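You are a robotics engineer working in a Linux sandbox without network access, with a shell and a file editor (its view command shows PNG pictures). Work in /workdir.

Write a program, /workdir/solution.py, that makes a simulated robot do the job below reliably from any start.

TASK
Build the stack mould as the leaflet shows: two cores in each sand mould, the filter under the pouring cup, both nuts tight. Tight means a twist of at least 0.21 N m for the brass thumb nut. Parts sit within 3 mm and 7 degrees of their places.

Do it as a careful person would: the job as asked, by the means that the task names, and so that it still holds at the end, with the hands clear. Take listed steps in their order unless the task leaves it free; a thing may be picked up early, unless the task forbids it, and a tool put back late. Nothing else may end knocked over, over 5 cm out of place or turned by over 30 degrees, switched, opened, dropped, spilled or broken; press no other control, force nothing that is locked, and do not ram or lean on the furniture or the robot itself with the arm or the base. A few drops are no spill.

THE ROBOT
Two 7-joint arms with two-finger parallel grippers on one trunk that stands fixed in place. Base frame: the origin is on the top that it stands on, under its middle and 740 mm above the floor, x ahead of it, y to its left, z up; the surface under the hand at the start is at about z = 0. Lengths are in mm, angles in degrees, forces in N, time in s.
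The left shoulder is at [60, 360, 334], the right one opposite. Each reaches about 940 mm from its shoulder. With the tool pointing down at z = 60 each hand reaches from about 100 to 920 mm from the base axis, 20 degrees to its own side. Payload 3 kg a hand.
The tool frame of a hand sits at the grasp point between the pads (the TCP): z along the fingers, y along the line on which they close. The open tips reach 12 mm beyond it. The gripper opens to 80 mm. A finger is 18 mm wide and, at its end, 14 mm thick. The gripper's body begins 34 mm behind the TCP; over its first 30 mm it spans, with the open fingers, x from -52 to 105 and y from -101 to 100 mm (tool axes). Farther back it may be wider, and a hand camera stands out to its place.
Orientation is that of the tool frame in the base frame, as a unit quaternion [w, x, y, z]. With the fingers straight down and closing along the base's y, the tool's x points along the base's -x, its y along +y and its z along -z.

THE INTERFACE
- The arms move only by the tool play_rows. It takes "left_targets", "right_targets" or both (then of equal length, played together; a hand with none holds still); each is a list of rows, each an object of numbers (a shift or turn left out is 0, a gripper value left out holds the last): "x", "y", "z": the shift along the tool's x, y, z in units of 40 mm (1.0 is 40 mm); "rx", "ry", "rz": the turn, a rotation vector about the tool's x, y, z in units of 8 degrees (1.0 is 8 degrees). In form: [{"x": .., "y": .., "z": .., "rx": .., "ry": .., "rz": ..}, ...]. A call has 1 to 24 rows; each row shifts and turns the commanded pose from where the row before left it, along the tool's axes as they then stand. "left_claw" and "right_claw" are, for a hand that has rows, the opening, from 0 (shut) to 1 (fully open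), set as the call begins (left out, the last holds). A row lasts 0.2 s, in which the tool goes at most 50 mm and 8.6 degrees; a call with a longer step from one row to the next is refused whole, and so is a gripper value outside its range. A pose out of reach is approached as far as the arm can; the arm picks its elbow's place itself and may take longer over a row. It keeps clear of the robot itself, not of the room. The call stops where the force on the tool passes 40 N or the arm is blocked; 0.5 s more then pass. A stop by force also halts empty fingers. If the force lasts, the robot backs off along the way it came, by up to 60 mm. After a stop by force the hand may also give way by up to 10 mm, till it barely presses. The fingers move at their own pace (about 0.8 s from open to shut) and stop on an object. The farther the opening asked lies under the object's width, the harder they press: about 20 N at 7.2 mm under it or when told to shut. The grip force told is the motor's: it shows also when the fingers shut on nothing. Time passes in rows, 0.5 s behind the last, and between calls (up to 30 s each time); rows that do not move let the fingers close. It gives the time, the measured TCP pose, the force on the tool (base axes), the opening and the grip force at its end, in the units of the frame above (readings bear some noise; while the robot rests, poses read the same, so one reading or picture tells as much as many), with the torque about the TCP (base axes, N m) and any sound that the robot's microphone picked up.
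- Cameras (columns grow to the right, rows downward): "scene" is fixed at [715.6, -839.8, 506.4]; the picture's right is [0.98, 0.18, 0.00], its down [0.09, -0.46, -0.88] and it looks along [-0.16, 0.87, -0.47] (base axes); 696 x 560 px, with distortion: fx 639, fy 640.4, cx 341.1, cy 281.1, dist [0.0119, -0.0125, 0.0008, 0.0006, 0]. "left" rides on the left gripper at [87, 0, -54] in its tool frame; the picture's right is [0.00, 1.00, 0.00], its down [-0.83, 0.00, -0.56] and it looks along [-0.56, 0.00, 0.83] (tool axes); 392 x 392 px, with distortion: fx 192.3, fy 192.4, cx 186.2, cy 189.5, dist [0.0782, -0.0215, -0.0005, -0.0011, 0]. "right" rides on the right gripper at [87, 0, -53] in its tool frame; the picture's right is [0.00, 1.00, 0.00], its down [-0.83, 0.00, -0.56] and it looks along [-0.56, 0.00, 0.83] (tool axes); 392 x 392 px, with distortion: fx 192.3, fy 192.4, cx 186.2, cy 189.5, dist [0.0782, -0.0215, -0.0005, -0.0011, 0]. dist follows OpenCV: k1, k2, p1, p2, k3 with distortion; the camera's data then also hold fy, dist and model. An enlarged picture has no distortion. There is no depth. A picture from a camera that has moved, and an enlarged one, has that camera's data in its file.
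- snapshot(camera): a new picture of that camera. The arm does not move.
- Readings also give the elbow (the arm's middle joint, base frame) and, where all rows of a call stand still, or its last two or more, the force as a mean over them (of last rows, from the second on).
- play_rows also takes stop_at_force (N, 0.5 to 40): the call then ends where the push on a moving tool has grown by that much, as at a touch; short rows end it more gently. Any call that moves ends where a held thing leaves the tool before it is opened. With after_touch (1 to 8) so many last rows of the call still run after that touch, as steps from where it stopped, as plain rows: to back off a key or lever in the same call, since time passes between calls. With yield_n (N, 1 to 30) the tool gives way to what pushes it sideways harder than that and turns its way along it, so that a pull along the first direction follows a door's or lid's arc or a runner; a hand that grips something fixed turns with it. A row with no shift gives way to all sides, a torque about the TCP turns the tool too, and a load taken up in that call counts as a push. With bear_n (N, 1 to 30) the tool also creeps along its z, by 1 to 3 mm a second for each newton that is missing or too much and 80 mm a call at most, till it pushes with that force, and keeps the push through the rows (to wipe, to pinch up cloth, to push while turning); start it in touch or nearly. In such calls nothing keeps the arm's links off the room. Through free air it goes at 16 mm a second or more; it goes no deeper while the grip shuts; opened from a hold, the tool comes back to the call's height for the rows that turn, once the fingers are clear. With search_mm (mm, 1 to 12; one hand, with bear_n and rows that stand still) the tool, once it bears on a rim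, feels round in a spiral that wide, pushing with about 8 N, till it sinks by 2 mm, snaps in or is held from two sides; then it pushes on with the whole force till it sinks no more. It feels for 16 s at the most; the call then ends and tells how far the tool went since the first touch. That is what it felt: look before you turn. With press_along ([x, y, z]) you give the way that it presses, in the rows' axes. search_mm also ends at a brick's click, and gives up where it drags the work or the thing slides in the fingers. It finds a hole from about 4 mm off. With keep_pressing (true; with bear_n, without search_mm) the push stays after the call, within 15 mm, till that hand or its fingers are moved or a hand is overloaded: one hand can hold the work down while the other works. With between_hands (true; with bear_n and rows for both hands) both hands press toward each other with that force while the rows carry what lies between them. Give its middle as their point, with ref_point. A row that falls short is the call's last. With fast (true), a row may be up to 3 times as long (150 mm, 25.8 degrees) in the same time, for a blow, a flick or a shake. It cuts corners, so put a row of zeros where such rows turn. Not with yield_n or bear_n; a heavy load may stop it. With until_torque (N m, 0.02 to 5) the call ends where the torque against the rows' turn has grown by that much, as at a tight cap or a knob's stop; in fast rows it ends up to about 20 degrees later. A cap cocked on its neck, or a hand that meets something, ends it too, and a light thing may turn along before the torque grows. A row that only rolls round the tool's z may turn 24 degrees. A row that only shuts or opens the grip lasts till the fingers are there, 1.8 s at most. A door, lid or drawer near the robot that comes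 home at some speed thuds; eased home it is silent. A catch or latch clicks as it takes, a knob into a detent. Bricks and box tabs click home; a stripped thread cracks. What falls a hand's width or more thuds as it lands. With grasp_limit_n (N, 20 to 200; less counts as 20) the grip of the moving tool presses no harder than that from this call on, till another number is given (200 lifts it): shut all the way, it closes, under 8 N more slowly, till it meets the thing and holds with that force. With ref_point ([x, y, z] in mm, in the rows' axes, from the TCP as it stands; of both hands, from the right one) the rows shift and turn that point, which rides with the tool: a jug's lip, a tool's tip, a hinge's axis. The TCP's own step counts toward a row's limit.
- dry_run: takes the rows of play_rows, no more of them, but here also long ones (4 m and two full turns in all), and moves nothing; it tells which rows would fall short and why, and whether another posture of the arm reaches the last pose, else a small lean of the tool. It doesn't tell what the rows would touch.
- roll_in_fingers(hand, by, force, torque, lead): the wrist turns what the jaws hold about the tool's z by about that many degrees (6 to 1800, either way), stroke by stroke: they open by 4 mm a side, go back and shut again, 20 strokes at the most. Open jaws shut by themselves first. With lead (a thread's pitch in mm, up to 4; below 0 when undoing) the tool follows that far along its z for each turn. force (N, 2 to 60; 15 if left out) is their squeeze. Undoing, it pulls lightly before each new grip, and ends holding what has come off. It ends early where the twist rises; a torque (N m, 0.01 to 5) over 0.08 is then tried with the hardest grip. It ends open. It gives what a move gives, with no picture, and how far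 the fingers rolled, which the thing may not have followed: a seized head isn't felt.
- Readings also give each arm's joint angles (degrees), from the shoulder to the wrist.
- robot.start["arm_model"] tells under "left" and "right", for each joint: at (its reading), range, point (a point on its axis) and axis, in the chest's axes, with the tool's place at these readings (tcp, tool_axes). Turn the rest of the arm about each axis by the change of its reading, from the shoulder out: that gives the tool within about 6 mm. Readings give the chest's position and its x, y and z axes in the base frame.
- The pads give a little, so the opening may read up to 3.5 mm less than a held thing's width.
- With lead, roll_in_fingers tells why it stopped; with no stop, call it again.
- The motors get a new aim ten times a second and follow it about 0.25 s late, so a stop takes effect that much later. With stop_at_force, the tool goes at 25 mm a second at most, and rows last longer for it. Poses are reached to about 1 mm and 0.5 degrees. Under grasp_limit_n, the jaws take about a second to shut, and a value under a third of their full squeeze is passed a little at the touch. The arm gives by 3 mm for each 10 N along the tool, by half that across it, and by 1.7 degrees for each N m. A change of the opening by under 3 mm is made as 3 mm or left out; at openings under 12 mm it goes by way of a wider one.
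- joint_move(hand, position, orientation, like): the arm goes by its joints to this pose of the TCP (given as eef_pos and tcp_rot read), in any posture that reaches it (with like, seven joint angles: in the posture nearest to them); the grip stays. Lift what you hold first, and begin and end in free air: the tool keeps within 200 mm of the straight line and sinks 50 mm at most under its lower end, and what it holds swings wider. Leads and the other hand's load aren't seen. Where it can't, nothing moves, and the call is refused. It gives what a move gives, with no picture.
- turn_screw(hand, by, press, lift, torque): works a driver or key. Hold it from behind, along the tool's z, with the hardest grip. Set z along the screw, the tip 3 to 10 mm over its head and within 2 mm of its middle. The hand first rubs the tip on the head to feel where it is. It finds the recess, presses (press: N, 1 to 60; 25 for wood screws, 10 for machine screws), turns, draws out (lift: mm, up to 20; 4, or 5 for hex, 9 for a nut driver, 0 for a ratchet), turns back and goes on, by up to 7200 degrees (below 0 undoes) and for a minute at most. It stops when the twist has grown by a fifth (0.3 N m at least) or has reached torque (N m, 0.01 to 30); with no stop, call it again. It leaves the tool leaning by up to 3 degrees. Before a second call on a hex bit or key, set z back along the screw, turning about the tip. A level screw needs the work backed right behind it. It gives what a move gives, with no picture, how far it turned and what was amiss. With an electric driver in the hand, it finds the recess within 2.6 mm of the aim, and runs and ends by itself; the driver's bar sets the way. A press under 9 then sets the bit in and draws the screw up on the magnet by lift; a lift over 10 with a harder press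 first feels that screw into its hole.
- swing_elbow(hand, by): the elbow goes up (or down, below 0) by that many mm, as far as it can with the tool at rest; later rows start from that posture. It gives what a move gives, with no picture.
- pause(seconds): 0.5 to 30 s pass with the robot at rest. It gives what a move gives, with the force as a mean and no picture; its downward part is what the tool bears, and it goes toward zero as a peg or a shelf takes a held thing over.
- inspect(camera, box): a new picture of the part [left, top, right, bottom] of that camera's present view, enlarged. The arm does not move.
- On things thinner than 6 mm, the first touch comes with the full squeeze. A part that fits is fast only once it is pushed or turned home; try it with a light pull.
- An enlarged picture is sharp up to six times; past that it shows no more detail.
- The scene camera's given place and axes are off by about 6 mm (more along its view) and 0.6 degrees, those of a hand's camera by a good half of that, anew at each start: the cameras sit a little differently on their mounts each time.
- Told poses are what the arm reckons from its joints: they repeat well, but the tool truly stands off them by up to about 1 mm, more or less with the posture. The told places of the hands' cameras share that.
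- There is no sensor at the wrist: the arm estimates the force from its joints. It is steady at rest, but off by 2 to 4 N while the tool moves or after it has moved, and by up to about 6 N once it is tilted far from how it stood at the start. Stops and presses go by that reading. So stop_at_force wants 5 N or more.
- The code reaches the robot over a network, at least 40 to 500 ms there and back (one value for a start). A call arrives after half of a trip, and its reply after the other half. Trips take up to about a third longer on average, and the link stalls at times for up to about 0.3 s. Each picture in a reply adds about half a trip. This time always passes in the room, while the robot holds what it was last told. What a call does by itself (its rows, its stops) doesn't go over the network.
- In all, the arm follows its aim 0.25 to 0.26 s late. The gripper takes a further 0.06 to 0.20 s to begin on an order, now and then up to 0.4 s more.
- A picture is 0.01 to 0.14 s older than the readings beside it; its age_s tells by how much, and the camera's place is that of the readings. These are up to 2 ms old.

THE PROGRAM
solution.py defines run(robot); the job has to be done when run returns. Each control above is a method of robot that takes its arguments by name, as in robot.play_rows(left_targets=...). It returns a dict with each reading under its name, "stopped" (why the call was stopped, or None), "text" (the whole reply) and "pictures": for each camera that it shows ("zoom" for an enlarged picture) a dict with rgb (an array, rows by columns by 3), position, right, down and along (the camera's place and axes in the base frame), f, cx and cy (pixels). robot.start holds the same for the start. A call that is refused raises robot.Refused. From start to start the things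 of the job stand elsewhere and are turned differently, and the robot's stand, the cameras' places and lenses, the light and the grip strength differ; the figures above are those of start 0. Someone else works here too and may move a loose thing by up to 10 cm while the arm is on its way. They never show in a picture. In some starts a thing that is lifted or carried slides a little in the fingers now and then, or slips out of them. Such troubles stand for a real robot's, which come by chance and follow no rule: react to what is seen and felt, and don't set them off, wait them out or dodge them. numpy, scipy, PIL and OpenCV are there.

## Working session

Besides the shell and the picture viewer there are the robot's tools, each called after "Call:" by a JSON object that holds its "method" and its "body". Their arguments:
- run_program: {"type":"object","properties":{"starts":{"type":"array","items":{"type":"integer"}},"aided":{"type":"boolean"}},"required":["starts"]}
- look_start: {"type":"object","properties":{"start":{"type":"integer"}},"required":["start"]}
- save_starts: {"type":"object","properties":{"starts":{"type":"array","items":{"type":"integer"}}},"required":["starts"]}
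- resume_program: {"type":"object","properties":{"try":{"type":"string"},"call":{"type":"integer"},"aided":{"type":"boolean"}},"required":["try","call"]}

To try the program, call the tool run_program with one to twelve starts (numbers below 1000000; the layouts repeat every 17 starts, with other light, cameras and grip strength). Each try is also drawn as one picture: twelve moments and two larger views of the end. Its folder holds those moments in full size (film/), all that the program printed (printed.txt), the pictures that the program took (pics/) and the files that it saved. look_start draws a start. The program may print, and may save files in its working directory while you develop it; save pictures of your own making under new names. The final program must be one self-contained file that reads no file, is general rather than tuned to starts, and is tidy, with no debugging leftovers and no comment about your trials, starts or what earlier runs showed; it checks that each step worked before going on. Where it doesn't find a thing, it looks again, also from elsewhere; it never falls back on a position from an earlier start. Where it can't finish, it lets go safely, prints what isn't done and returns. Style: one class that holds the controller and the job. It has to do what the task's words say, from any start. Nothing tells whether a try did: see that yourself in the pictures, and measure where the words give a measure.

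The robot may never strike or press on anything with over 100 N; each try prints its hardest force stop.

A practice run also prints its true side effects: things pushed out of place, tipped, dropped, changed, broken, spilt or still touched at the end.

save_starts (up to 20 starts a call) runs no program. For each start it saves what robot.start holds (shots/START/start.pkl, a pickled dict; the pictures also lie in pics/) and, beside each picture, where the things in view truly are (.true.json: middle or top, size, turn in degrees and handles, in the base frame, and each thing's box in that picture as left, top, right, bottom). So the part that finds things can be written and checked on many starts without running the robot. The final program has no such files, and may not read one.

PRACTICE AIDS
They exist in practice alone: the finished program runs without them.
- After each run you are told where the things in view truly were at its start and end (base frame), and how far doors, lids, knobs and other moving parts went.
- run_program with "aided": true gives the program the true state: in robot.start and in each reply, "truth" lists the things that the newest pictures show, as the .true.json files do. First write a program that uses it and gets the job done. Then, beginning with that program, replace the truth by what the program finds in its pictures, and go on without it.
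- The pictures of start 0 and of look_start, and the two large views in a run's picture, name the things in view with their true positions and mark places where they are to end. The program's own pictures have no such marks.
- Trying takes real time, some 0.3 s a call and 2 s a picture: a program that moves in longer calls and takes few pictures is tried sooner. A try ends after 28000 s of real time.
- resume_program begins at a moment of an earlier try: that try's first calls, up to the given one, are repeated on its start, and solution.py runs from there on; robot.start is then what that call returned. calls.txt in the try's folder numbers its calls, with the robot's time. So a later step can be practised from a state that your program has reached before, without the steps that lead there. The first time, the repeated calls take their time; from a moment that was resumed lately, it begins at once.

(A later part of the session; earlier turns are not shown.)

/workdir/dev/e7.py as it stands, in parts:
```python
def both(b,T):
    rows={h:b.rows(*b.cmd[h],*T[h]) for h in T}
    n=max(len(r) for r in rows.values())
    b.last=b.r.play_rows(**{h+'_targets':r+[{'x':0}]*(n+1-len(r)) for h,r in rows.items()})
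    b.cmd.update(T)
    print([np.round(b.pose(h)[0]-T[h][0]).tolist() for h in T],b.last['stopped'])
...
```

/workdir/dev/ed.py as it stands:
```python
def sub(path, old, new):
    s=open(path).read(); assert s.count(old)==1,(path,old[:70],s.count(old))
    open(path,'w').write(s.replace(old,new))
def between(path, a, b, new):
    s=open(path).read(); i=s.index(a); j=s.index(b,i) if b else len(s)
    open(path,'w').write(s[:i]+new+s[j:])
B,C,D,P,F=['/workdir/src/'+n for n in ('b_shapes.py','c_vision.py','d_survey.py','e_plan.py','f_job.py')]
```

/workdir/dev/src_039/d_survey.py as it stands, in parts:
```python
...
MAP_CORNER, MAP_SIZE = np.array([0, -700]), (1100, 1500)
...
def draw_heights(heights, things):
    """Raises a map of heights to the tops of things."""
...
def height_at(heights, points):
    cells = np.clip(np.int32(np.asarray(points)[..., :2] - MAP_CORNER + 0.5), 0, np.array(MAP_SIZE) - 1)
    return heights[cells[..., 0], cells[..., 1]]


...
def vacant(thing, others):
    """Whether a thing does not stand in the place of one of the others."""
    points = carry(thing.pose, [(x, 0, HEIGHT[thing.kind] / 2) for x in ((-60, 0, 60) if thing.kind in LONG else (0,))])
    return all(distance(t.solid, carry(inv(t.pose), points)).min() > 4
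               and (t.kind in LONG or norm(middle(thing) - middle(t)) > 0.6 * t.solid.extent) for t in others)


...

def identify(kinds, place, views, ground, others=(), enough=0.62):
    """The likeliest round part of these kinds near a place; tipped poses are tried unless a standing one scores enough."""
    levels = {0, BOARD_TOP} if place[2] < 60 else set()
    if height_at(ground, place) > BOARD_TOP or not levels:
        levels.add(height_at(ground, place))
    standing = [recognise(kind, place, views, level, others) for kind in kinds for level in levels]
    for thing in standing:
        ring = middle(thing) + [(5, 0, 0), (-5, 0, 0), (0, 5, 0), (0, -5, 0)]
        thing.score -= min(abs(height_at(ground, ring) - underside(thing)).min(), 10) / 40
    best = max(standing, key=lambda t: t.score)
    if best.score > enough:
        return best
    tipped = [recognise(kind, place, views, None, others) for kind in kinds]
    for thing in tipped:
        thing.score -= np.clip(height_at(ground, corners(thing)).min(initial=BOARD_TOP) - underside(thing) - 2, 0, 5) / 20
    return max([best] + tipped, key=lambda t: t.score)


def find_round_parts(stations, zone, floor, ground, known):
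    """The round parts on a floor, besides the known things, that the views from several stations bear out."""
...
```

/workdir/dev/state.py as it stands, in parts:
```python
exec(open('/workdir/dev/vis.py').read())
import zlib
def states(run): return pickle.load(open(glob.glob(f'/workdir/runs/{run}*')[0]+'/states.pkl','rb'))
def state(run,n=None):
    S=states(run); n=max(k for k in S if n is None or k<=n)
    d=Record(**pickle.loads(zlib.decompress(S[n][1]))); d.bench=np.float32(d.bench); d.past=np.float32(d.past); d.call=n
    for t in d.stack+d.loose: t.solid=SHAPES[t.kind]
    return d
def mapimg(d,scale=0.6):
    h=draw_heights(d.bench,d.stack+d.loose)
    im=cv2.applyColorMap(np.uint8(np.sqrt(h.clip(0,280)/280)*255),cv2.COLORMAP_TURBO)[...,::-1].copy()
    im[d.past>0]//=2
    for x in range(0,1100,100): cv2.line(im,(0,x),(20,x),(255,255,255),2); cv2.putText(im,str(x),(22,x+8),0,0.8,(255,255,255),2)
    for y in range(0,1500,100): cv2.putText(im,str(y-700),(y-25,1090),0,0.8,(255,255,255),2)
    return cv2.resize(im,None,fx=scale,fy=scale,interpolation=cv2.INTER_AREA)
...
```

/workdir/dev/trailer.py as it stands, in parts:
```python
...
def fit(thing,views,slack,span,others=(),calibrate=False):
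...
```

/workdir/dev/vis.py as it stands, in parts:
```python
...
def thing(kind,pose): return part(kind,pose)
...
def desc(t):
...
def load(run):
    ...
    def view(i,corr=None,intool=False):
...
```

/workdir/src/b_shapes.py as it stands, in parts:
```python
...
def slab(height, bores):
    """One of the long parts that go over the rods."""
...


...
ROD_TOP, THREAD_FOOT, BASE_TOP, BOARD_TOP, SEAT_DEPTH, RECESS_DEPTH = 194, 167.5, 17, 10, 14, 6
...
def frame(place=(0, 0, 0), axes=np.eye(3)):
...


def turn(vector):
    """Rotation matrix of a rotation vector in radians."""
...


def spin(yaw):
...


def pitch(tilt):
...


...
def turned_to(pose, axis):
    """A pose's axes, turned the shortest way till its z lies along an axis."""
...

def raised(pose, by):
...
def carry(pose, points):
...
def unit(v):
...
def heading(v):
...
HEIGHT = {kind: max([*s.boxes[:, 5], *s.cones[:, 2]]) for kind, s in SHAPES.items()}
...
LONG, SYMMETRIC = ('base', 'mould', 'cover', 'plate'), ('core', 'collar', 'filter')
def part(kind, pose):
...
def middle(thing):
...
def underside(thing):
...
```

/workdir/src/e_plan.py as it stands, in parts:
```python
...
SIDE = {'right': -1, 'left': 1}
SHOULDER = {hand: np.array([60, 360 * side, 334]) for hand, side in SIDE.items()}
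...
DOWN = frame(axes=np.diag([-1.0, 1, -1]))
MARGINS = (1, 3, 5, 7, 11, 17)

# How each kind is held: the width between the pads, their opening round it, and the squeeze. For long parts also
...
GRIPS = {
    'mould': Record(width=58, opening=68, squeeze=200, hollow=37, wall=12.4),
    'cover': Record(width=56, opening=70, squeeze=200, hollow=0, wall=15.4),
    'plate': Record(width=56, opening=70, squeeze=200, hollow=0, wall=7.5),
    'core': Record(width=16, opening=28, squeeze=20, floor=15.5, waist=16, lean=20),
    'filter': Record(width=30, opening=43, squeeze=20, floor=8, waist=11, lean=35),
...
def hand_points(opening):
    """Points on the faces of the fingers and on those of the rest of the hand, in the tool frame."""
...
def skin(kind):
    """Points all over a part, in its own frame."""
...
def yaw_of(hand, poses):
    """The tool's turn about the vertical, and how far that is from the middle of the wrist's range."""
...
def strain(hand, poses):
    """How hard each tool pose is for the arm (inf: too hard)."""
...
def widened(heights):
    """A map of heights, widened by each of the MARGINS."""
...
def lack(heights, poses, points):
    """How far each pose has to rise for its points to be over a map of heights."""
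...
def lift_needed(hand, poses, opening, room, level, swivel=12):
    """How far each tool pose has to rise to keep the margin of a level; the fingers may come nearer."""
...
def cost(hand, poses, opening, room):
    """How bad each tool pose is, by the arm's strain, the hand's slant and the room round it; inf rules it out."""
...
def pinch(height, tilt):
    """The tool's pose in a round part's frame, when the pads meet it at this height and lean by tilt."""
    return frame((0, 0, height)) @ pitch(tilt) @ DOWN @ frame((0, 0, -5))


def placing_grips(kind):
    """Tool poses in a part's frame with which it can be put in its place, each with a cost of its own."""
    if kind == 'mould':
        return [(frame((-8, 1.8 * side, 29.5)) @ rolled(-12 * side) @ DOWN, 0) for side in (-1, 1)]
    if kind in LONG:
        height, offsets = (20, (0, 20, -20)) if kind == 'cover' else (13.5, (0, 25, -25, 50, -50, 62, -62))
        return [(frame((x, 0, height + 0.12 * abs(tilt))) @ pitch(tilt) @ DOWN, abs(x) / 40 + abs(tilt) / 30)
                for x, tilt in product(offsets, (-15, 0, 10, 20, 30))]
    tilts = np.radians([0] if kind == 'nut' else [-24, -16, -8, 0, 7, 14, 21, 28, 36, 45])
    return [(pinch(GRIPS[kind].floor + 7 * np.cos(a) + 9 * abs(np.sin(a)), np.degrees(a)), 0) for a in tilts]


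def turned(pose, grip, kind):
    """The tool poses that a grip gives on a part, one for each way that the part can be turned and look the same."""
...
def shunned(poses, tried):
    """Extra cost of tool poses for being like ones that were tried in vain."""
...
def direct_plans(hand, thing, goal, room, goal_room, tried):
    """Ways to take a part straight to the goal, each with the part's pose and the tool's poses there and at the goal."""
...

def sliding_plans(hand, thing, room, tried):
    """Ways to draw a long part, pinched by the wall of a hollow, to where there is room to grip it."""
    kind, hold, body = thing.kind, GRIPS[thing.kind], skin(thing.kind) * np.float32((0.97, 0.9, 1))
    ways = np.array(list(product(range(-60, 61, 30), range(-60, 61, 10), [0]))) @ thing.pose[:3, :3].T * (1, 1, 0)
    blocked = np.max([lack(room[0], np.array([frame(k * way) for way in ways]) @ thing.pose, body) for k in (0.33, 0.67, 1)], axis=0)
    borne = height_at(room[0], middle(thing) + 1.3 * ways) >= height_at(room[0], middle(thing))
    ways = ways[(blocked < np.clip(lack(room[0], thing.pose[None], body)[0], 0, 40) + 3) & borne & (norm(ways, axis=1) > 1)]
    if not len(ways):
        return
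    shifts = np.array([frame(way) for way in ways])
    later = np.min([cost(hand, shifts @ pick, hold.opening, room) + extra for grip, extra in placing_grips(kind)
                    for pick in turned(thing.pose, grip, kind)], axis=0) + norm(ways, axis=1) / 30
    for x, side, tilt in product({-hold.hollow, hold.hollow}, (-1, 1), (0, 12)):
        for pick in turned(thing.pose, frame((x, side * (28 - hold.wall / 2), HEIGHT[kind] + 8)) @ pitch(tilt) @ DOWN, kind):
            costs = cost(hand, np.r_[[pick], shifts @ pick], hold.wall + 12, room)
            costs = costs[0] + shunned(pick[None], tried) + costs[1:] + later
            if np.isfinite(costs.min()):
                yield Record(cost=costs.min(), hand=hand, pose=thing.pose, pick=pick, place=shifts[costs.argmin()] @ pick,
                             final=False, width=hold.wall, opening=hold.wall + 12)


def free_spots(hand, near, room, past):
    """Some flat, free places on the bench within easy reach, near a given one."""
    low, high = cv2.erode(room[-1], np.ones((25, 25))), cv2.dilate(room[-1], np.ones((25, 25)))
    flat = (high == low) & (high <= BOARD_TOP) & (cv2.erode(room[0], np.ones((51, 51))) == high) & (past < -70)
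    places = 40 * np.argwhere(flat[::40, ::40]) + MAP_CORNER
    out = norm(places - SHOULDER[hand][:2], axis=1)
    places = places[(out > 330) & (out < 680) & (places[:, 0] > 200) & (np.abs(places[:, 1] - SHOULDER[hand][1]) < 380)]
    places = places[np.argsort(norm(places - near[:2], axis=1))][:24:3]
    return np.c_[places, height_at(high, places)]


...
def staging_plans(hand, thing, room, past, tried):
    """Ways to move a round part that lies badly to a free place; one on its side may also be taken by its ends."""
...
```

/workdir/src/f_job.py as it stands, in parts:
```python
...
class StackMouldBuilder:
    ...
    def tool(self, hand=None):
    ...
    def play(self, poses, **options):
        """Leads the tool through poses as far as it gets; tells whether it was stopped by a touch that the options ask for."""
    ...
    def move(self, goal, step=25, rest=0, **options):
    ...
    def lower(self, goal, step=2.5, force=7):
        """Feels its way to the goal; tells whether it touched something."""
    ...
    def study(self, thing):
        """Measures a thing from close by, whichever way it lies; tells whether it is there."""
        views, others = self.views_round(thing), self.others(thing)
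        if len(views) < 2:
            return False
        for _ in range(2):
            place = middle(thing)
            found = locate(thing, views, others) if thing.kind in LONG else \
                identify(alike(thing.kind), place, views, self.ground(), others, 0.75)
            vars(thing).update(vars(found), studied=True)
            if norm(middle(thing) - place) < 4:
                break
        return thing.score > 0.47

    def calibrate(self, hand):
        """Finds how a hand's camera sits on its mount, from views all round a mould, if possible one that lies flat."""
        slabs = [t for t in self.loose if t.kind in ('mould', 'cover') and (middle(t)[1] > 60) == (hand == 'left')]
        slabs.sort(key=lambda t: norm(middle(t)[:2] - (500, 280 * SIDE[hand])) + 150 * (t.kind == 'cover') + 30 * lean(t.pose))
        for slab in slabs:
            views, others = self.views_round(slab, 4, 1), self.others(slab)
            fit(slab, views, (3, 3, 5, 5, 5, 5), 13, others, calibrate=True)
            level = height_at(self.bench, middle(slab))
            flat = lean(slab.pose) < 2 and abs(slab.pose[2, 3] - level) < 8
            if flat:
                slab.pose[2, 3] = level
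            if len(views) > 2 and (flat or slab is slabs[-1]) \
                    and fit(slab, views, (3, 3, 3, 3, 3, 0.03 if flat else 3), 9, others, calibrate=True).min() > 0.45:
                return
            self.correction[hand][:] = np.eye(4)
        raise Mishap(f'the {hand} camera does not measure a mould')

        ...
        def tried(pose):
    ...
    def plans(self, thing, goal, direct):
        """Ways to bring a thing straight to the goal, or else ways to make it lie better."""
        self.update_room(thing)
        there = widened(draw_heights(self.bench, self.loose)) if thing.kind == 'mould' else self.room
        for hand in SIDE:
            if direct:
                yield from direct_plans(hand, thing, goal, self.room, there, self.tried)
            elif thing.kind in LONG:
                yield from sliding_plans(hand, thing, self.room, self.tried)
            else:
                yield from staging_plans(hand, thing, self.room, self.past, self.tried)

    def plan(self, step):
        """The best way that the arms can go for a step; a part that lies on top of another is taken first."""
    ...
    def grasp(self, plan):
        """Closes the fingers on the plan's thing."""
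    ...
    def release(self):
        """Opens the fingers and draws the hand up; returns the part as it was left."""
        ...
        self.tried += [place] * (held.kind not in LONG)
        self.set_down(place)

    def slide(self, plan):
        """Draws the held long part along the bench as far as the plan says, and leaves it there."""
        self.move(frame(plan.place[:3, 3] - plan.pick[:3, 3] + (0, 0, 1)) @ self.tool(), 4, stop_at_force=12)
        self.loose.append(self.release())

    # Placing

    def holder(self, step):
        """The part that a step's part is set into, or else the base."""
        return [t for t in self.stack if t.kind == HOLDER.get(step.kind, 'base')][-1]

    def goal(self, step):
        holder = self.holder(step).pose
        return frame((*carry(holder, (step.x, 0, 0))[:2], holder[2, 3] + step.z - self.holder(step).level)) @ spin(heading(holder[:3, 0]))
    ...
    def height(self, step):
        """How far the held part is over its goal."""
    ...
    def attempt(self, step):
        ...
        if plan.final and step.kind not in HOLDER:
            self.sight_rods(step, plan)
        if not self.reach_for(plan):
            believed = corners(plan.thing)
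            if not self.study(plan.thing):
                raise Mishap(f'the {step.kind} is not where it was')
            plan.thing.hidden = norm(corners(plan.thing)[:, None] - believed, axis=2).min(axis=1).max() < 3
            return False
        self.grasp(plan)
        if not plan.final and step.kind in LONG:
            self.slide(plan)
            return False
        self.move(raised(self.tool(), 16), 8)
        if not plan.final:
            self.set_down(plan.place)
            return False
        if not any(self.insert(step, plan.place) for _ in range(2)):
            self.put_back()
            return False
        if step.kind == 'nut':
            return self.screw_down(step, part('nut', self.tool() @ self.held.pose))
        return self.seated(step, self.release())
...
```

View /tmp/m.png

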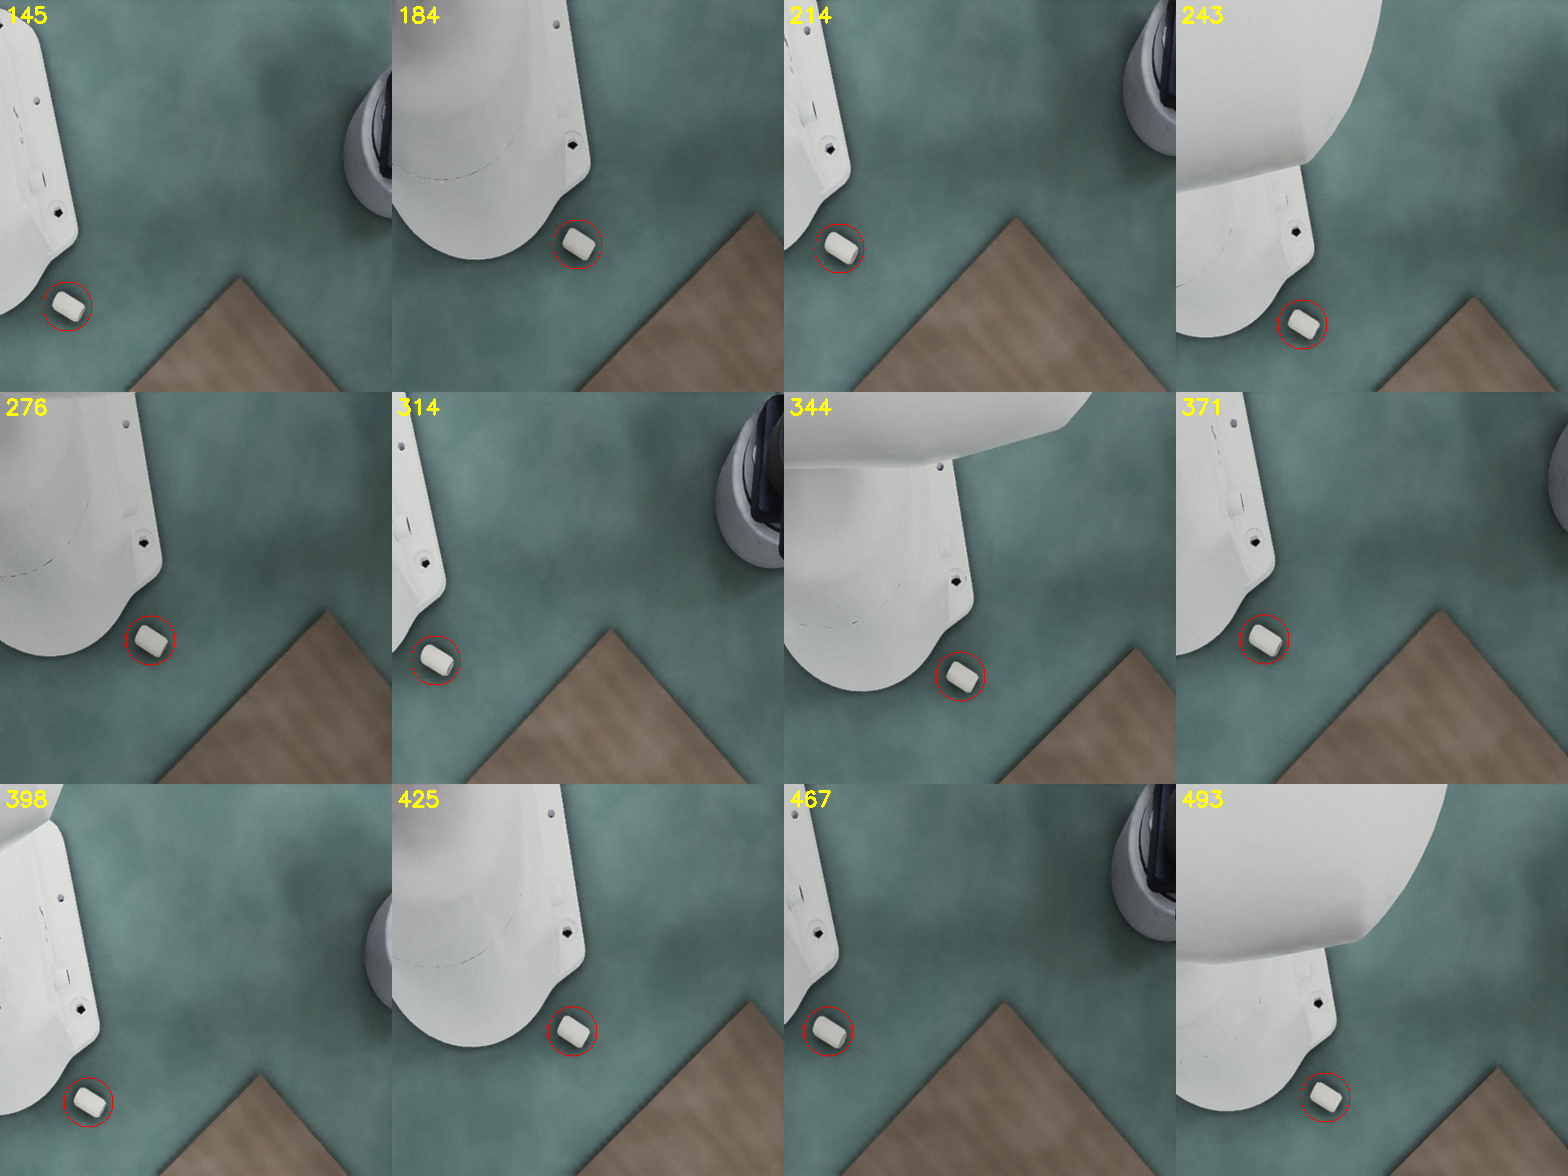

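```bash
cd /workdir; python - <<'E'
exec(open('dev/ed.py').read())
sub(D,'''def identify(kinds,''','''def fit_camera(slab, views, others):
    """Fits a long part along with the correction of the views' camera mount, from several first guesses at both."""
    tries = []
    for x, y in product((0, -7, 7), repeat=2):
        found = part(slab.kind, frame((x, y, 0)) @ slab.pose)
        views[0].correction[:] = frame(carry(DOWN, (x, y, 0)))
        for span in (13, 7):
            found.score = fit(found, views, (3, 3, 5, 5, 5, 5), span, others, calibrate=True).mean()
        tries.append((found.score, found.pose, views[0].correction.copy()))
    _, slab.pose, views[0].correction[:] = max(tries, key=lambda t: t[0])


def identify(kinds,''')
sub(F,'''            fit(slab, views, (3, 3, 5, 5, 5, 5), 13, others, calibrate=True)
''','''            if len(views) < 3:
                continue
            fit_camera(slab, views, others)
''')
sub(F,'''            if len(views) > 2 and (flat or slab is slabs[-1]) \\
''','''            if (flat or slab is slabs[-1]) \\
''')
sub(F,'''        return thing.score > 0.47
''','''        return thing.score > 0.47 and (thing.kind not in LONG or vacant(thing, self.stack))
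''')
between(P,'def sliding_plans','def free_spots','''def gripping_cost(hand, kind, poses, room):
    """For each pose of a long part, the cost of the best grip with which it can be put in its place."""
    return np.min([cost(hand, poses @ spin(yaw) @ grip, GRIPS[kind].opening, room) + extra
                   for (grip, extra), yaw in product(placing_grips(kind), (0, 180))], axis=0)


def blocked(thing, motions, heights):
    """Which motions would take a long part farther into a map of heights than it seems to be already."""
    body = skin(thing.kind) * np.float32((0.97, 0.9, 1))
    return lack(heights, motions @ thing.pose, body) > np.clip(lack(heights, thing.pose[None], body)[0], 0, 40) + 3


def dragging_plans(hand, thing, picks, width, paths, later, room, tried):
    """For each pick, the best of several paths (of motions in the base frame) to take a long part along."""
    for pick in picks[np.isfinite(cost(hand, picks, width + 12, room))] if len(paths) else ():
        costs = cost(hand, np.r_[[pick], np.vstack(paths) @ pick], width + 12, room)
        costs = costs[0] + shunned(pick[None], tried) + costs[1:].reshape(len(paths), -1).max(axis=1) + later
        if np.isfinite(costs.min()):
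            path = paths[costs.argmin()]
            yield Record(cost=costs.min(), hand=hand, pose=thing.pose, pick=pick, place=path[-1] @ pick, path=path,
                         final=False, width=width, opening=width + 12)


def sliding_plans(hand, thing, room, tried):
    """Ways to draw a long part, pinched by the wall of a hollow, to where there is room to grip it."""
    kind, hold = thing.kind, GRIPS[thing.kind]
    ways = np.array(list(product(range(-60, 61, 30), range(-60, 61, 10), [0]))) @ thing.pose[:3, :3].T * (1, 1, 0)
    free = ~np.any([blocked(thing, np.array([frame(k * way) for way in ways]), room[0]) for k in (0.33, 0.67, 1)], axis=0)
    borne = height_at(room[0], middle(thing) + 1.3 * ways) >= height_at(room[0], middle(thing))
    ways = ways[free & borne & (norm(ways, axis=1) > 1)]
    paths = np.reshape([frame(way + (0, 0, 1)) for way in ways], (-1, 1, 4, 4))
    later = gripping_cost(hand, kind, paths[:, 0] @ thing.pose, room) + norm(ways, axis=1) / 30
    picks = [turned(thing.pose, frame((x, side * (28 - hold.wall / 2), HEIGHT[kind] + 8)) @ pitch(tilt) @ DOWN, kind)
             for x, side, tilt in product({-hold.hollow, hold.hollow}, (-1, 1), (0, 12))]
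    yield from dragging_plans(hand, thing, np.vstack(picks), hold.wall, paths, later, room, tried)


def hauling_plans(hand, thing, room, past, tried):
    """Ways to lift one end of a long part, pull it along and swing it round the other end, to where there is room to grip it."""
    kind, obstacles = thing.kind, room[0] * (room[0] > BOARD_TOP)
    for end in (-1, 1):
        heel, ahead = carry(thing.pose, (-85 * end, 0, 0)), unit(end * thing.pose[:3, 0] * (1, 1, 0))
        tip_up = frame(heel, turn(np.cross(ahead, (0, 0, HAUL_LIFT / 160)))) @ frame(-heel)
        paths, later = [], []
        for pull, swing in product((0, 40, 80, 120), range(-75, 76, 15)):
            path = np.array([frame(heel + a * pull * ahead) @ spin(b * swing) @ frame(-heel)
                             for a, b in ((0, 0), (0.5, 0), (1, 0), (1, 0.33), (1, 0.67), (1, 1))])
            rest = frame((*carry(path[-1], middle(thing))[:2], 0)) @ spin(heading(ahead) + swing)
            if not blocked(thing, path @ tip_up, obstacles).any() and height_at(past, carry(rest, skin(kind))).max() < 0:
                paths.append(raised(path, HAUL_LIFT))
                rest = raised(rest, lack(room[0], rest[None], skin(kind))[0])
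                later.append(gripping_cost(hand, kind, rest[None], room)[0] + pull / 30 + abs(swing) / 15 + rest[2, 3] / 10)
        level = frame(middle(thing), turned_to(thing.pose, np.cross(thing.pose[:3, 0], np.cross((0, 0, 1), thing.pose[:3, 0]))))
        picks = [pose @ frame((end * x, 0, -HEIGHT[kind] / 2)) @ spin(yaw) @ pinch(pad_height(floor, tilt), tilt)
                 for pose, x, floor, yaw, tilt in product((level, raised(thing.pose, 0) @ frame((0, 0, HEIGHT[kind] / 2))), (66, 80),
                                                          (1.5, HEIGHT[kind] / 3), (0, 180), (-15, 0, 15, 30, 45))]
        yield from dragging_plans(hand, thing, np.array(picks), 56, np.array(paths), np.array(later), room, tried)


''')
sub(P,'''    tilts = np.radians([0] if kind == 'nut' else [-24, -16, -8, 0, 7, 14, 21, 28, 36, 45])
    return [(pinch(GRIPS[kind].floor + 7 * np.cos(a) + 9 * abs(np.sin(a)), np.degrees(a)), 0) for a in tilts]
''','''    return [(pinch_down_to(GRIPS[kind].floor, tilt), 0) for tilt in ([0] if kind == 'nut' else [-24, -16, -8, 0, 7, 14, 21, 28, 36, 45])]
''')
sub(P,'''def placing_grips(kind):''','''def pinch_down_to(floor, tilt):
    """The same, when the finger tips reach down to this height."""
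    return pinch(floor + 7 * np.cos(np.radians(tilt)) + 9 * abs(np.sin(np.radians(tilt))), tilt)


def placing_grips(kind):''')
sub(P,"pinch(pad_height(floor, tilt), tilt)","pinch_down_to(floor, tilt)")
sub(P,"raised(thing.pose, 0) @ frame((0, 0, HEIGHT[kind] / 2))","frame(middle(thing), thing.pose[:3, :3])")
sub(P,"in a round part's frame, when the pads","in a part's frame, when the pads")
sub(P,"MARGINS = (1, 3, 5, 7, 11, 17)\n","MARGINS, HAUL_LIFT = (1, 3, 5, 7, 11, 17), 25\n")
sub(F,'''                yield from sliding_plans(hand, thing, self.room, self.tried)
''','''                yield from sliding_plans(hand, thing, self.room, self.tried)
                yield from hauling_plans(hand, thing, self.room, self.past, self.tried)
''')
between(F,'    def slide(self, plan):','    # Placing','''    def drag(self, plan):
        """Draws the held long part along the plan's path as far as it goes, and leaves it there."""
        start = self.tool()
        if any(self.move(motion @ start, 4, stop_at_force=12) for motion in plan.path):
            self.tried.append(plan.pick)
        if self.tool()[2, 3] > start[2, 3] + 5:
            self.lower(raised(self.tool(), -HAUL_LIFT - BASE_TOP), 2.5, 6)
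        self.loose.append(self.release())

''')
sub(F,"self.slide(plan)","self.drag(plan)")
E
cat dev/t_flip.py; cat dev/par.sh; cat > dev/t_haul.py <<'E'
exec(open('/workdir/dev/state.py').read().split("if __name__")[0])
np.set_printoptions(suppress=True,precision=1,linewidth=200)
d=state('039_start128',612); t=[t for t in d.loose if t.kind=='cover'][0]; print(desc(t))
room=widened(draw_heights(d.bench,[x for x in d.stack+d.loose if x is not t]))
for hand in SIDE:
    t0=time.time(); print(hand,len(list(sliding_plans(hand,t,room,[]))))
    for p in sorted(hauling_plans(hand,t,room,d.past,[]),key=lambda p:p.cost)[:6]:
        print(hand,f'{p.cost:.1f}',p.pick[:3,3],p.pick[2,:3].round(2),'->',desc(part('cover',p.path[-1]@t.pose)))
    print(time.time()-t0)
E
python dev/t_haul.py
```

```text
exec(open('/workdir/dev/state.py').read())
def info(h,p): return f"{p[:3,3].round()} tw {yaw_of(h,p)[1]:.0f} tilt {np.degrees(np.arcsin(p[2,0])):.0f} roll {np.degrees(np.arcsin(p[2,1])):.0f}"
run,kind=sys.argv[1:3]; d=state(run); rng=np.random.default_rng(0)
step=[s for s in leaflet() if s.kind==kind][0]
goal=frame((0,0,0))@d.stack[0].pose@frame((step.x,0,step.z))
stack=[t for t in d.stack if t.level<step.z or (t.kind=='filter' and kind!='filter')]
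room=widened(draw_heights(d.bench,stack))
for n in range(int(sys.argv[3])):
    while True:
        p=np.array([rng.uniform(350,820),rng.uniform(-300,500),0])
        if height_at(room[-1],p)<=10 and height_at(d.past,p)<-30 and height_at(room[-1],p)==height_at(cv2.erode(d.bench,disc(20)),p): break
    tip=float(sys.argv[4]); pose=frame(p)@spin(rng.uniform(0,360))@pitch(tip); t=part(kind,pose); t.pose=raised(pose,height_at(d.bench,p)-underside(t))
    out=f'{p[:2].round()} '
    for k in range(3):
        P=[q for h in SIDE for q in direct_plans(h,t,goal,room,room,[])] or [q for h in SIDE for q in staging_plans(h,t,room,d.past,[])]
        if not P: out+='NONE'; break
        q=min(P,key=lambda q:q.cost)
        if q.final: out+='ok'; break
        t.pose=q.place@inv(q.pick)@q.pose; a=lean(t.pose); g=height_at(d.bench,middle(t))
        out+=f'| {q.hand[0]} c{q.cost:.1f} w{q.width:.0f} tilt {np.degrees(np.arcsin(q.pick[2,0])):.0f}>{np.degrees(np.arcsin(q.place[2,0])):.0f} lean {a:.0f} gap {underside(t)-g:.1f} '
        m=middle(t); t.pose=frame((*m[:2],0))@spin(heading(t.pose[:3,2]))@pitch(0 if a<60 else 90); t.pose=raised(t.pose,g-underside(t))
    print(out)
export OMP_NUM_THREADS=1
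(python $1 17 18 19 20 21 22 23 24 25 > /tmp/a.txt 2>&1 & python $1 26 27 28 29 30 31 32 33 > /tmp/b.txt 2>&1; wait); cat /tmp/a.txt /tmp/b.txt
cover [521.  179.4  23.6] yaw 146.82 lean 8.85
right 0
2.2318263053894043
left 0
4.022561311721802
```

```bash
cd /workdir; cat > /tmp/c.py <<'E'
exec(open('/workdir/dev/t_haul.py').read().split("for hand in")[0])
_dp=dragging_plans
def dragging_plans(hand, thing, picks, width, paths, later, room, tried):
    c=cost(hand,picks,68,room)
    print(hand,len(paths),np.isfinite(later).sum(),np.isfinite(c).sum())
    f,b=hand_points(68)
    for p,s,lf,lb,la in zip(picks,strain(hand,picks),lack(room[0],picks,f),lack(room[1],picks,b),lift_needed(hand,picks,68,room,1)):
        if np.isfinite(s) and p[0,3]>520 and hand=='left': print('  ',p[:3,3],p[2,:3].round(2),f'{s:.1f} f{lf:.1f} b{lb:.1f} all{la:.1f}')
    return []
for hand in SIDE: list(hauling_plans(hand,t,room,d.past,[]))
E
python /tmp/c.py
```

```text
cover [521.  179.4  23.6] yaw 146.82 lean 8.85
right 18 11 0
right 19 10 0
left 18 14 0
   [577.1 142.6  29.6] [-0.2  0.  -1. ] 1.2 f111.5 b128.1 all131.1
   [576.1 143.3  27.7] [ 0.  0. -1.] 1.2 f146.8 b132.9 all147.3
   [575.  144.1  29.5] [-0.3 -0.  -0.9] 0.0 f147.6 b134.1 all148.1
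   [576.1 143.3  27.7] [-0. -0. -1.] 0.0 f146.8 b132.9 all147.3
   [577.1 142.6  29.6] [ 0.2 -0.  -1. ] 0.0 f111.5 b128.1 all131.1
   [578.1 142.   30.7] [ 0.5 -0.  -0.9] 0.0 f111.5 b65.0 all112.0
   [579.  141.4  30.7] [ 0.7 -0.  -0.7] 0.0 f113.3 b59.2 all113.8
   [576.9 142.8  36.1] [-0.2  0.  -1. ] 1.2 f105.0 b121.6 all124.6
   [575.9 143.5  34.2] [ 0.  0. -1.] 1.2 f140.3 b126.4 all140.8
   [574.8 144.2  36. ] [-0.3 -0.  -0.9] 0.0 f141.1 b125.5 all141.6
   [575.9 143.5  34.2] [-0. -0. -1.] 0.0 f140.3 b126.4 all140.8
   [576.9 142.8  36.1] [ 0.2 -0.  -1. ] 0.0 f105.0 b121.6 all124.6
   [577.9 142.1  37.2] [ 0.5 -0.  -0.9] 0.0 f105.0 b58.5 all105.5
   [578.8 141.6  37.2] [ 0.7 -0.  -0.7] 0.0 f106.8 b52.7 all107.3
   [588.8 135.   30.2] [-0.2  0.  -1. ] 1.2 f0.5 b62.6 all65.6
   [587.8 135.7  28.2] [ 0.  0. -1.] 1.2 f93.2 b132.6 all135.6
   [586.7 136.4  30.1] [-0.3 -0.  -0.9] 0.0 f135.9 b137.7 all140.7
   [587.8 135.7  28.2] [-0. -0. -1.] 0.0 f93.2 b132.6 all135.6
   [588.8 135.   30.2] [ 0.2 -0.  -1. ] 0.0 f0.5 b62.6 all65.6
   [589.8 134.4  31.2] [ 0.5 -0.  -0.9] 0.0 f104.3 b-38.6 all104.8
   [590.7 133.8  31.2] [ 0.7 -0.  -0.7] 0.0 f100.5 b-20.4 all101.0
   [588.6 135.1  36.7] [-0.2  0.  -1. ] 1.2 f-6.0 b96.6 all99.6
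   [587.6 135.8  34.7] [ 0.  0. -1.] 1.2 f86.7 b126.1 all129.1
   [586.5 136.5  36.6] [-0.3 -0.  -0.9] 0.0 f132.4 b131.2 all134.2
   [587.6 135.8  34.7] [-0. -0. -1.] 0.0 f86.7 b126.1 all129.1
   [588.6 135.1  36.7] [ 0.2 -0.  -1. ] 0.0 f-6.0 b96.6 all99.6
   [589.6 134.5  37.7] [ 0.5 -0.  -0.9] 0.0 f97.8 b-45.1 all98.3
   [590.5 133.9  37.7] [ 0.7 -0.  -0.7] 0.0 f94.0 b-26.9 all94.5
   [575.3 144.5  29.5] [-0.3 -0.1 -0.9] 0.3 f108.5 b121.9 all124.9
   [576.2 143.5  27.7] [-0.  -0.1 -1. ] 0.1 f108.5 b122.8 all125.8
   [577.4 143.1  29.6] [ 0.2 -0.1 -1. ] 0.0 f106.3 b118.1 all121.1
   [578.5 142.6  30.6] [ 0.5 -0.1 -0.9] 0.0 f105.8 b54.1 all106.3
   [579.3 142.   30.6] [ 0.7 -0.1 -0.7] 0.0 f107.6 b45.6 all108.1
   [575.6 145.4  35.9] [-0.3 -0.1 -0.9] 0.3 f102.0 b117.5 all120.5
   [576.6 144.4  34.1] [-0.  -0.1 -1. ] 0.1 f101.8 b116.4 all119.4
   [577.7 144.   36. ] [ 0.2 -0.1 -1. ] 0.0 f99.9 b111.6 all114.6
   [578.8 143.5  37. ] [ 0.5 -0.1 -0.9] 0.0 f99.9 b46.7 all100.4
   [579.7 142.9  37. ] [ 0.7 -0.1 -0.7] 0.0 f100.7 b40.4 all101.2
   [587.  136.8  30.1] [-0.3 -0.1 -0.9] 0.3 f90.6 b125.5 all128.5
   [588.  135.8  28.2] [-0.  -0.1 -1. ] 0.1 f85.7 b122.5 all125.5
   [589.1 135.4  30.2] [ 0.2 -0.1 -1. ] 0.0 f0.5 b92.2 all95.2
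   [590.2 134.9  31.2] [ 0.5 -0.1 -0.9] 0.0 f97.6 b-26.1 all98.1
   [591.  134.3  31.2] [ 0.7 -0.1 -0.7] 0.0 f93.9 b-10.6 all94.4
   [587.3 137.8  36.5] [-0.3 -0.1 -0.9] 0.3 f86.8 b121.1 all124.1
   [588.3 136.8  34.6] [-0.  -0.1 -1. ] 0.1 f79.3 b116.1 all119.1
   [589.4 136.4  36.6] [ 0.2 -0.1 -1. ] 0.0 f-5.9 b85.7 all88.7
   [590.5 135.8  37.6] [ 0.5 -0.1 -0.9] 0.0 f91.2 b-32.5 all91.7
   [591.4 135.3  37.6] [ 0.7 -0.1 -0.7] 0.0 f87.0 b-17.0 all87.5
left 19 12 0
```

```bash
cd /workdir; sed -i 's/(66, 80),$/(66, 78, 87),/' src/e_plan.py; python dev/t_haul.py; cat > dev/t_drop.py <<'E'
exec(open('/workdir/dev/state.py').read().split("if __name__")[0])
np.set_printoptions(suppress=True,precision=0,linewidth=200)
from collections import Counter
C=Counter()
for run in sys.argv[1:]:
    S=states(run); n=min(k for k in S if S[k][0]=='cover'); d=state(run,n); rng=np.random.default_rng(int(run[-3:]))
    rest=[x for x in d.stack+d.loose if x.kind!='cover']; H=draw_heights(d.bench,rest); room=widened(H); base=d.stack[0].pose
    goal=base@frame((0,0,129)); out=''
    for k in range(8):
        while True:
            a,c,y=rng.uniform(-110,110),rng.choice((-1,1))*rng.uniform(58,130),rng.uniform(-45,45)
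            pose=base@frame((a,c,0))@spin(y); z=lack(H,pose[None],skin('cover'))[0]
            if z<18: break
        t=part('cover',raised(pose,z)); r='none'
        for name,f in (('direct',lambda h:direct_plans(h,t,goal,room,room,[])),('slide',lambda h:sliding_plans(h,t,room,[])),('haul',lambda h:hauling_plans(h,t,room,d.past,[])),
                       ('push',lambda h:pushing_plans(h,t,room,d.past,[]) if 'pushing_plans' in globals() else [])):
            if any(True for h in SIDE for p in f(h)): r=name; break
        C[r]+=1; out+=f' {r}' + (f'({a:.0f},{c:.0f},{y:.0f})' if r in('none','push') else '')
    print(run,out)
print(C)
E
export OMP_NUM_THREADS=1; (python dev/t_drop.py 039_start119 039_start120 039_start121 039_start122 039_start124 > /tmp/a.txt 2>&1 &  python dev/t_drop.py 039_start127 039_start128 039_start130 039_start131 039_start132 > /tmp/b.txt 2>&1; wait); cat /tmp/a.txt /tmp/b.txt
```

```text
cover [521.  179.4  23.6] yaw 146.82 lean 8.85
right 0
right 16.5 [595.5 130.7  38. ] [ 0.5 -0.  -0.9] -> cover [587.9 135.6  48.6] yaw 146.82 lean 8.85
right 18.1 [595.7 130.5  31.5] [ 0.5 -0.  -0.9] -> cover [587.9 135.6  48.6] yaw 146.82 lean 8.85
2.4235525131225586
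left 0
left 8.6 [595.5 130.7  38. ] [ 0.5 -0.  -0.9] -> cover [531.6 243.2  48.6] yaw -168.18 lean 8.85
left 9.9 [595.7 130.5  31.5] [ 0.5 -0.  -0.9] -> cover [531.6 243.2  48.6] yaw -168.18 lean 8.85
left 10.3 [596.3 130.1  38. ] [ 0.7 -0.  -0.7] -> cover [531.6 243.2  48.6] yaw -168.18 lean 8.85
left 11.0 [596.4 132.   37.9] [ 0.5 -0.1 -0.9] -> cover [531.6 243.2  48.6] yaw -168.18 lean 8.85
left 12.8 [597.2 131.4  37.9] [ 0.7 -0.1 -0.7] -> cover [531.6 243.2  48.6] yaw -168.18 lean 8.85
4.4843199253082275
039_start119  haul slide haul haul haul haul haul haul
039_start120  none(78,-76,14) none(17,-99,4) none(24,-103,-9) haul direct haul haul none(46,101,29)
039_start121  none(29,-117,7) none(21,-115,-5) none(38,-126,-7) direct haul haul none(-38,116,-44) slide
039_start122  haul direct haul none(76,-76,7) haul slide haul direct
039_start124  direct direct haul haul haul none(79,-70,18) direct haul
Counter({'haul': 20, 'none': 10, 'direct': 7, 'slide': 3})
039_start127  haul slide none(67,-100,-7) direct haul slide none(17,-119,-10) haul
039_start128  none(35,89,-9) slide direct direct direct direct haul haul
039_start130  none(-10,-80,-8) haul direct direct slide haul none(40,98,-2) direct
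039_start131  none(17,-121,26) haul direct slide haul haul haul none(19,-97,-2)
039_start132  haul haul none(99,-58,23) slide none(-20,-94,-20) direct haul direct
Counter({'haul': 14, 'direct': 11, 'none': 9, 'slide': 6})
```

```bash
cd /workdir; python - <<'E'
exec(open('dev/ed.py').read())
between(P,'def dragging_plans','def sliding_plans','''def dragging_plans(hand, thing, picks, width, paths, later, room, tried):
    """For each pick, the best of several paths (of motions in the base frame) to take a long part along; of width 0, it is pushed."""
    opening = width + 12 if width else 1
    for pick in picks[np.isfinite(cost(hand, picks, opening, room))] if len(paths) else ():
        costs = cost(hand, np.r_[[pick], np.vstack(paths) @ pick], opening, room)
        costs = costs[0] + shunned(pick[None], tried) + costs[1:].reshape(len(paths), -1).max(axis=1) + later
        if np.isfinite(costs.min()):
            path = paths[costs.argmin()]
            yield Record(cost=costs.min(), hand=hand, pose=thing.pose, pick=pick, place=path[-1] @ pick, path=path,
                         final=False, width=width, opening=opening)


''')
sub(P,'def free_spots','''def pushing_plans(hand, thing, room, past, tried):
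    """Ways to push a long part by the middle of a side, with the shut fingers, to where there is more room."""
    kind, lengths = thing.kind, np.arange(20, 121, 20)
    for side in ((90, 0, 0), (-90, 0, 0), (0, 28, 0), (0, -28, 0)):
        ahead = -unit(thing.pose[:3, :3] @ side * (1, 1, 0))
        motions = np.array([frame(length * ahead) for length in lengths])
        free = ~np.logical_or.accumulate(blocked(thing, motions, room[0]) | (height_at(past, middle(thing) + motions[:, :3, 3]) > -60))
        later = np.minimum(gripping_cost(hand, kind, motions @ thing.pose, room) + 10 + lengths / 30, 35 - lengths / 8)
        paths = np.array([[frame(share * (length + PUSH_GAP) * ahead) for share in (0.33, 0.67, 1)] for length in lengths])
        spot = frame(carry(thing.pose, side) - (PUSH_GAP + 14) * ahead) @ spin(heading(ahead))
        picks = [spot @ spin(yaw) @ pinch_down_to(HEIGHT[kind] / 3, tilt) for yaw, tilt in product(range(0, 360, 90), (-22, -11, 0, 15, 30))]
        yield from dragging_plans(hand, thing, np.array(picks), 0, paths[free], later[free], room, tried)


def free_spots''')
sub(P,"MARGINS, HAUL_LIFT = (1, 3, 5, 7, 11, 17), 25\n","MARGINS, HAUL_LIFT, PUSH_GAP = (1, 3, 5, 7, 11, 17), 25, 14\n")
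sub(F,'''            elif thing.kind in LONG:
                yield from sliding_plans(hand, thing, self.room, self.tried)
                yield from hauling_plans(hand, thing, self.room, self.past, self.tried)
            else:
                yield from staging_plans(hand, thing, self.room, self.past, self.tried)
''','''            elif thing.kind not in LONG:
                yield from staging_plans(hand, thing, self.room, self.past, self.tried)
            elif underside(thing) < 45:
                yield from sliding_plans(hand, thing, self.room, self.tried)
                yield from hauling_plans(hand, thing, self.room, self.past, self.tried)
                yield from pushing_plans(hand, thing, self.room, self.past, self.tried)
''')
between(F,'    def drag(self, plan):','    # Placing','''    def drag(self, plan):
        """Takes the plan's long part along its path as far as it goes, in the fingers or ahead of them, and leaves it there."""
        if plan.width:
            self.grasp(plan)
        start = self.tool()
        if any(self.move(motion @ start, 4, stop_at_force=12) for motion in plan.path):
            self.tried.append(plan.pick)
        way = (self.tool() - start)[:3, 3]
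        if way[2] > 5:
            self.lower(raised(self.tool(), -HAUL_LIFT - BASE_TOP), 2.5, 6)
        if self.held:
            self.loose.append(self.release())
        else:
            plan.thing.pose = frame(unit(way) * max(norm(way) - PUSH_GAP, 0)) @ plan.thing.pose
            self.play([frame(-5 * unit(way)) @ raised(self.tool(), height) for height in (0, 25, 50)])

''')
sub(F,'''        self.grasp(plan)
        if not plan.final and step.kind in LONG:
            self.drag(plan)
            return False
''','''        if not plan.final and step.kind in LONG:
            self.drag(plan)
            return False
        self.grasp(plan)
''')
E
export OMP_NUM_THREADS=1; (python dev/t_drop.py 039_start119 039_start120 039_start121 039_start122 039_start124 > /tmp/a.txt 2>&1 &  python dev/t_drop.py 039_start127 039_start128 039_start130 039_start131 039_start132 > /tmp/b.txt 2>&1; wait); cat /tmp/a.txt /tmp/b.txt
```

```text
039_start119  haul slide haul haul haul haul haul haul
039_start120  push(78,-76,14) none(17,-99,4) push(24,-103,-9) haul direct haul haul none(46,101,29)
039_start121  push(29,-117,7) push(21,-115,-5) push(38,-126,-7) direct haul haul none(-38,116,-44) slide
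039_start122  haul direct haul push(76,-76,7) haul slide haul direct
039_start124  direct direct haul haul haul push(79,-70,18) direct haul
Counter({'haul': 20, 'push': 7, 'direct': 7, 'slide': 3, 'none': 3})
039_start127  haul slide none(67,-100,-7) direct haul slide push(17,-119,-10) haul
039_start128  push(35,89,-9) slide direct direct direct direct haul haul
039_start130  push(-10,-80,-8) haul direct direct slide haul push(40,98,-2) direct
039_start131  push(17,-121,26) haul direct slide haul haul haul push(19,-97,-2)
039_start132  haul haul none(99,-58,23) slide push(-20,-94,-20) direct haul direct
Counter({'haul': 14, 'direct': 11, 'push': 7, 'slide': 6, 'none': 2})
```

```bash
cd /workdir; cat > dev/t_near.py <<'E'
exec(open('/workdir/dev/state.py').read().split("if __name__")[0])
np.set_printoptions(suppress=True,precision=1,linewidth=200)
def info(h,p): return f"{p[:3,3].round()} tw {yaw_of(h,p)[1]:.0f} tilt {np.degrees(np.arcsin(p[2,0])):.0f} roll {np.degrees(np.arcsin(p[2,1])):.0f}"
d=state('039_start133',524); view,L,V=load('039_start133')
print(np.int32([[height_at(d.bench,(x,y)) for y in range(-330,-229,10)] for x in range(80,161,10)]))
stations=[[view(i) for i in range(k,k+6)] for k in (143,149)]
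cells = np.moveaxis(np.indices(MAP_SIZE), 0, 2) + MAP_CORNER
for R in (125,100,90,80):
    zone=(d.past<12)&np.all([norm(cells - place[:2], axis=2) > R for place in (np.zeros(2), *SHOULDER.values())], axis=0)&(d.bench<50)
    print(R,[(desc(t),round(t.score,2)) for t in find_round_parts(stations,zone,BOARD_TOP,d.bench*(d.bench<40),d.stack+d.loose)])
room=widened(draw_heights(d.bench,d.stack+d.loose))
t=part('core',frame((121,-274,8))@spin(-30)@pitch(90)@frame((0,0,-12)))
for h in SIDE:
    for p in sorted(staging_plans(h,t,room,d.past,[]),key=lambda p:p.cost)[:4]: print(h,p.cost,p.width,info(h,p.pick),info(h,p.place))
E
python dev/t_near.py; python - <<'E'
import pickle
d=pickle.load(open('/workdir/shots/14/start.pkl','rb'))
print(d['arm_model']['right'])
E
```

```text
[[156 146 131 106  76   0   0   0   0   0   0]
 [135 125 110  85   0   0   0   0   0   0   0]
 [114 104  89  64   0   0   0   0   0   0   0]
 [ 93  83  68   0   0   0   0   0   0   0   0]
 [ 72  62   0   0   0   0   0   0   0   0   0]
 [  0   0   0   0   0   0   0   0   0   0   0]
 [  0   0   0   0   0   0   0   0   0   0   0]
 [  0   0   0   0   0   0   0   0   0   0   0]
 [  0   0   0   0   0   0   0   0   0   0   0]]
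125 []
100 [('collar [ 58.8 257.8  21.1] yaw -2.43 lean 50.23', np.float64(0.48)), ('core [ 122.  -271.8   19.7] yaw -5.62 lean 38.66', np.float64(0.62))]
90 [('collar [ 59.1 257.4  21.4] yaw -2.95 lean 50.41', np.float64(0.48)), ('core [ 122.  -271.8   19.7] yaw -5.74 lean 39.43', np.float64(0.63))]
80 [('collar [ 59.1 257.4  21.4] yaw -2.95 lean 50.41', np.float64(0.48)), ('core [ 122.  -271.8   19.7] yaw -5.74 lean 39.43', np.float64(0.63))]
{'at': [8.38, -15.73, 9.11, 135.81, 2.83, 59.76, 15.71], 'range': [[-164.0, 164.0], [-99.0, 99.0], [-164.0, 164.0], [6.0, 174.0], [-164.0, 164.0], [-33.0, 179.0], [-209.0, 119.0]], 'point': [[60.0, -360.0, 0.0], [60.0, -360.0, 0.0], [-24.8, -372.5, 304.2], [50.9, -348.1, 326.3], [409.1, -243.1, 204.1], [409.1, -243.1, 204.1], [493.8, -219.2, 97.1]], 'axis': [[0.0, 0.0, 1.0], [-0.1457, 0.9893, 0.0], [-0.2683, -0.0395, 0.9625], [-0.2947, 0.9546, -0.0429], [0.8317, 0.2341, -0.5035], [-0.2711, 0.9626, -0.0002], [0.0002, -0.0002, -1.0]], 'slides': [False, False, False, False, False, False, False], 'tcp': [493.8, -219.2, -2.9], 'tool_axes': [[-1.0, -0.0003, -0.0002], [-0.0003, 1.0, -0.0002], [0.0002, -0.0002, -1.0]]}
```

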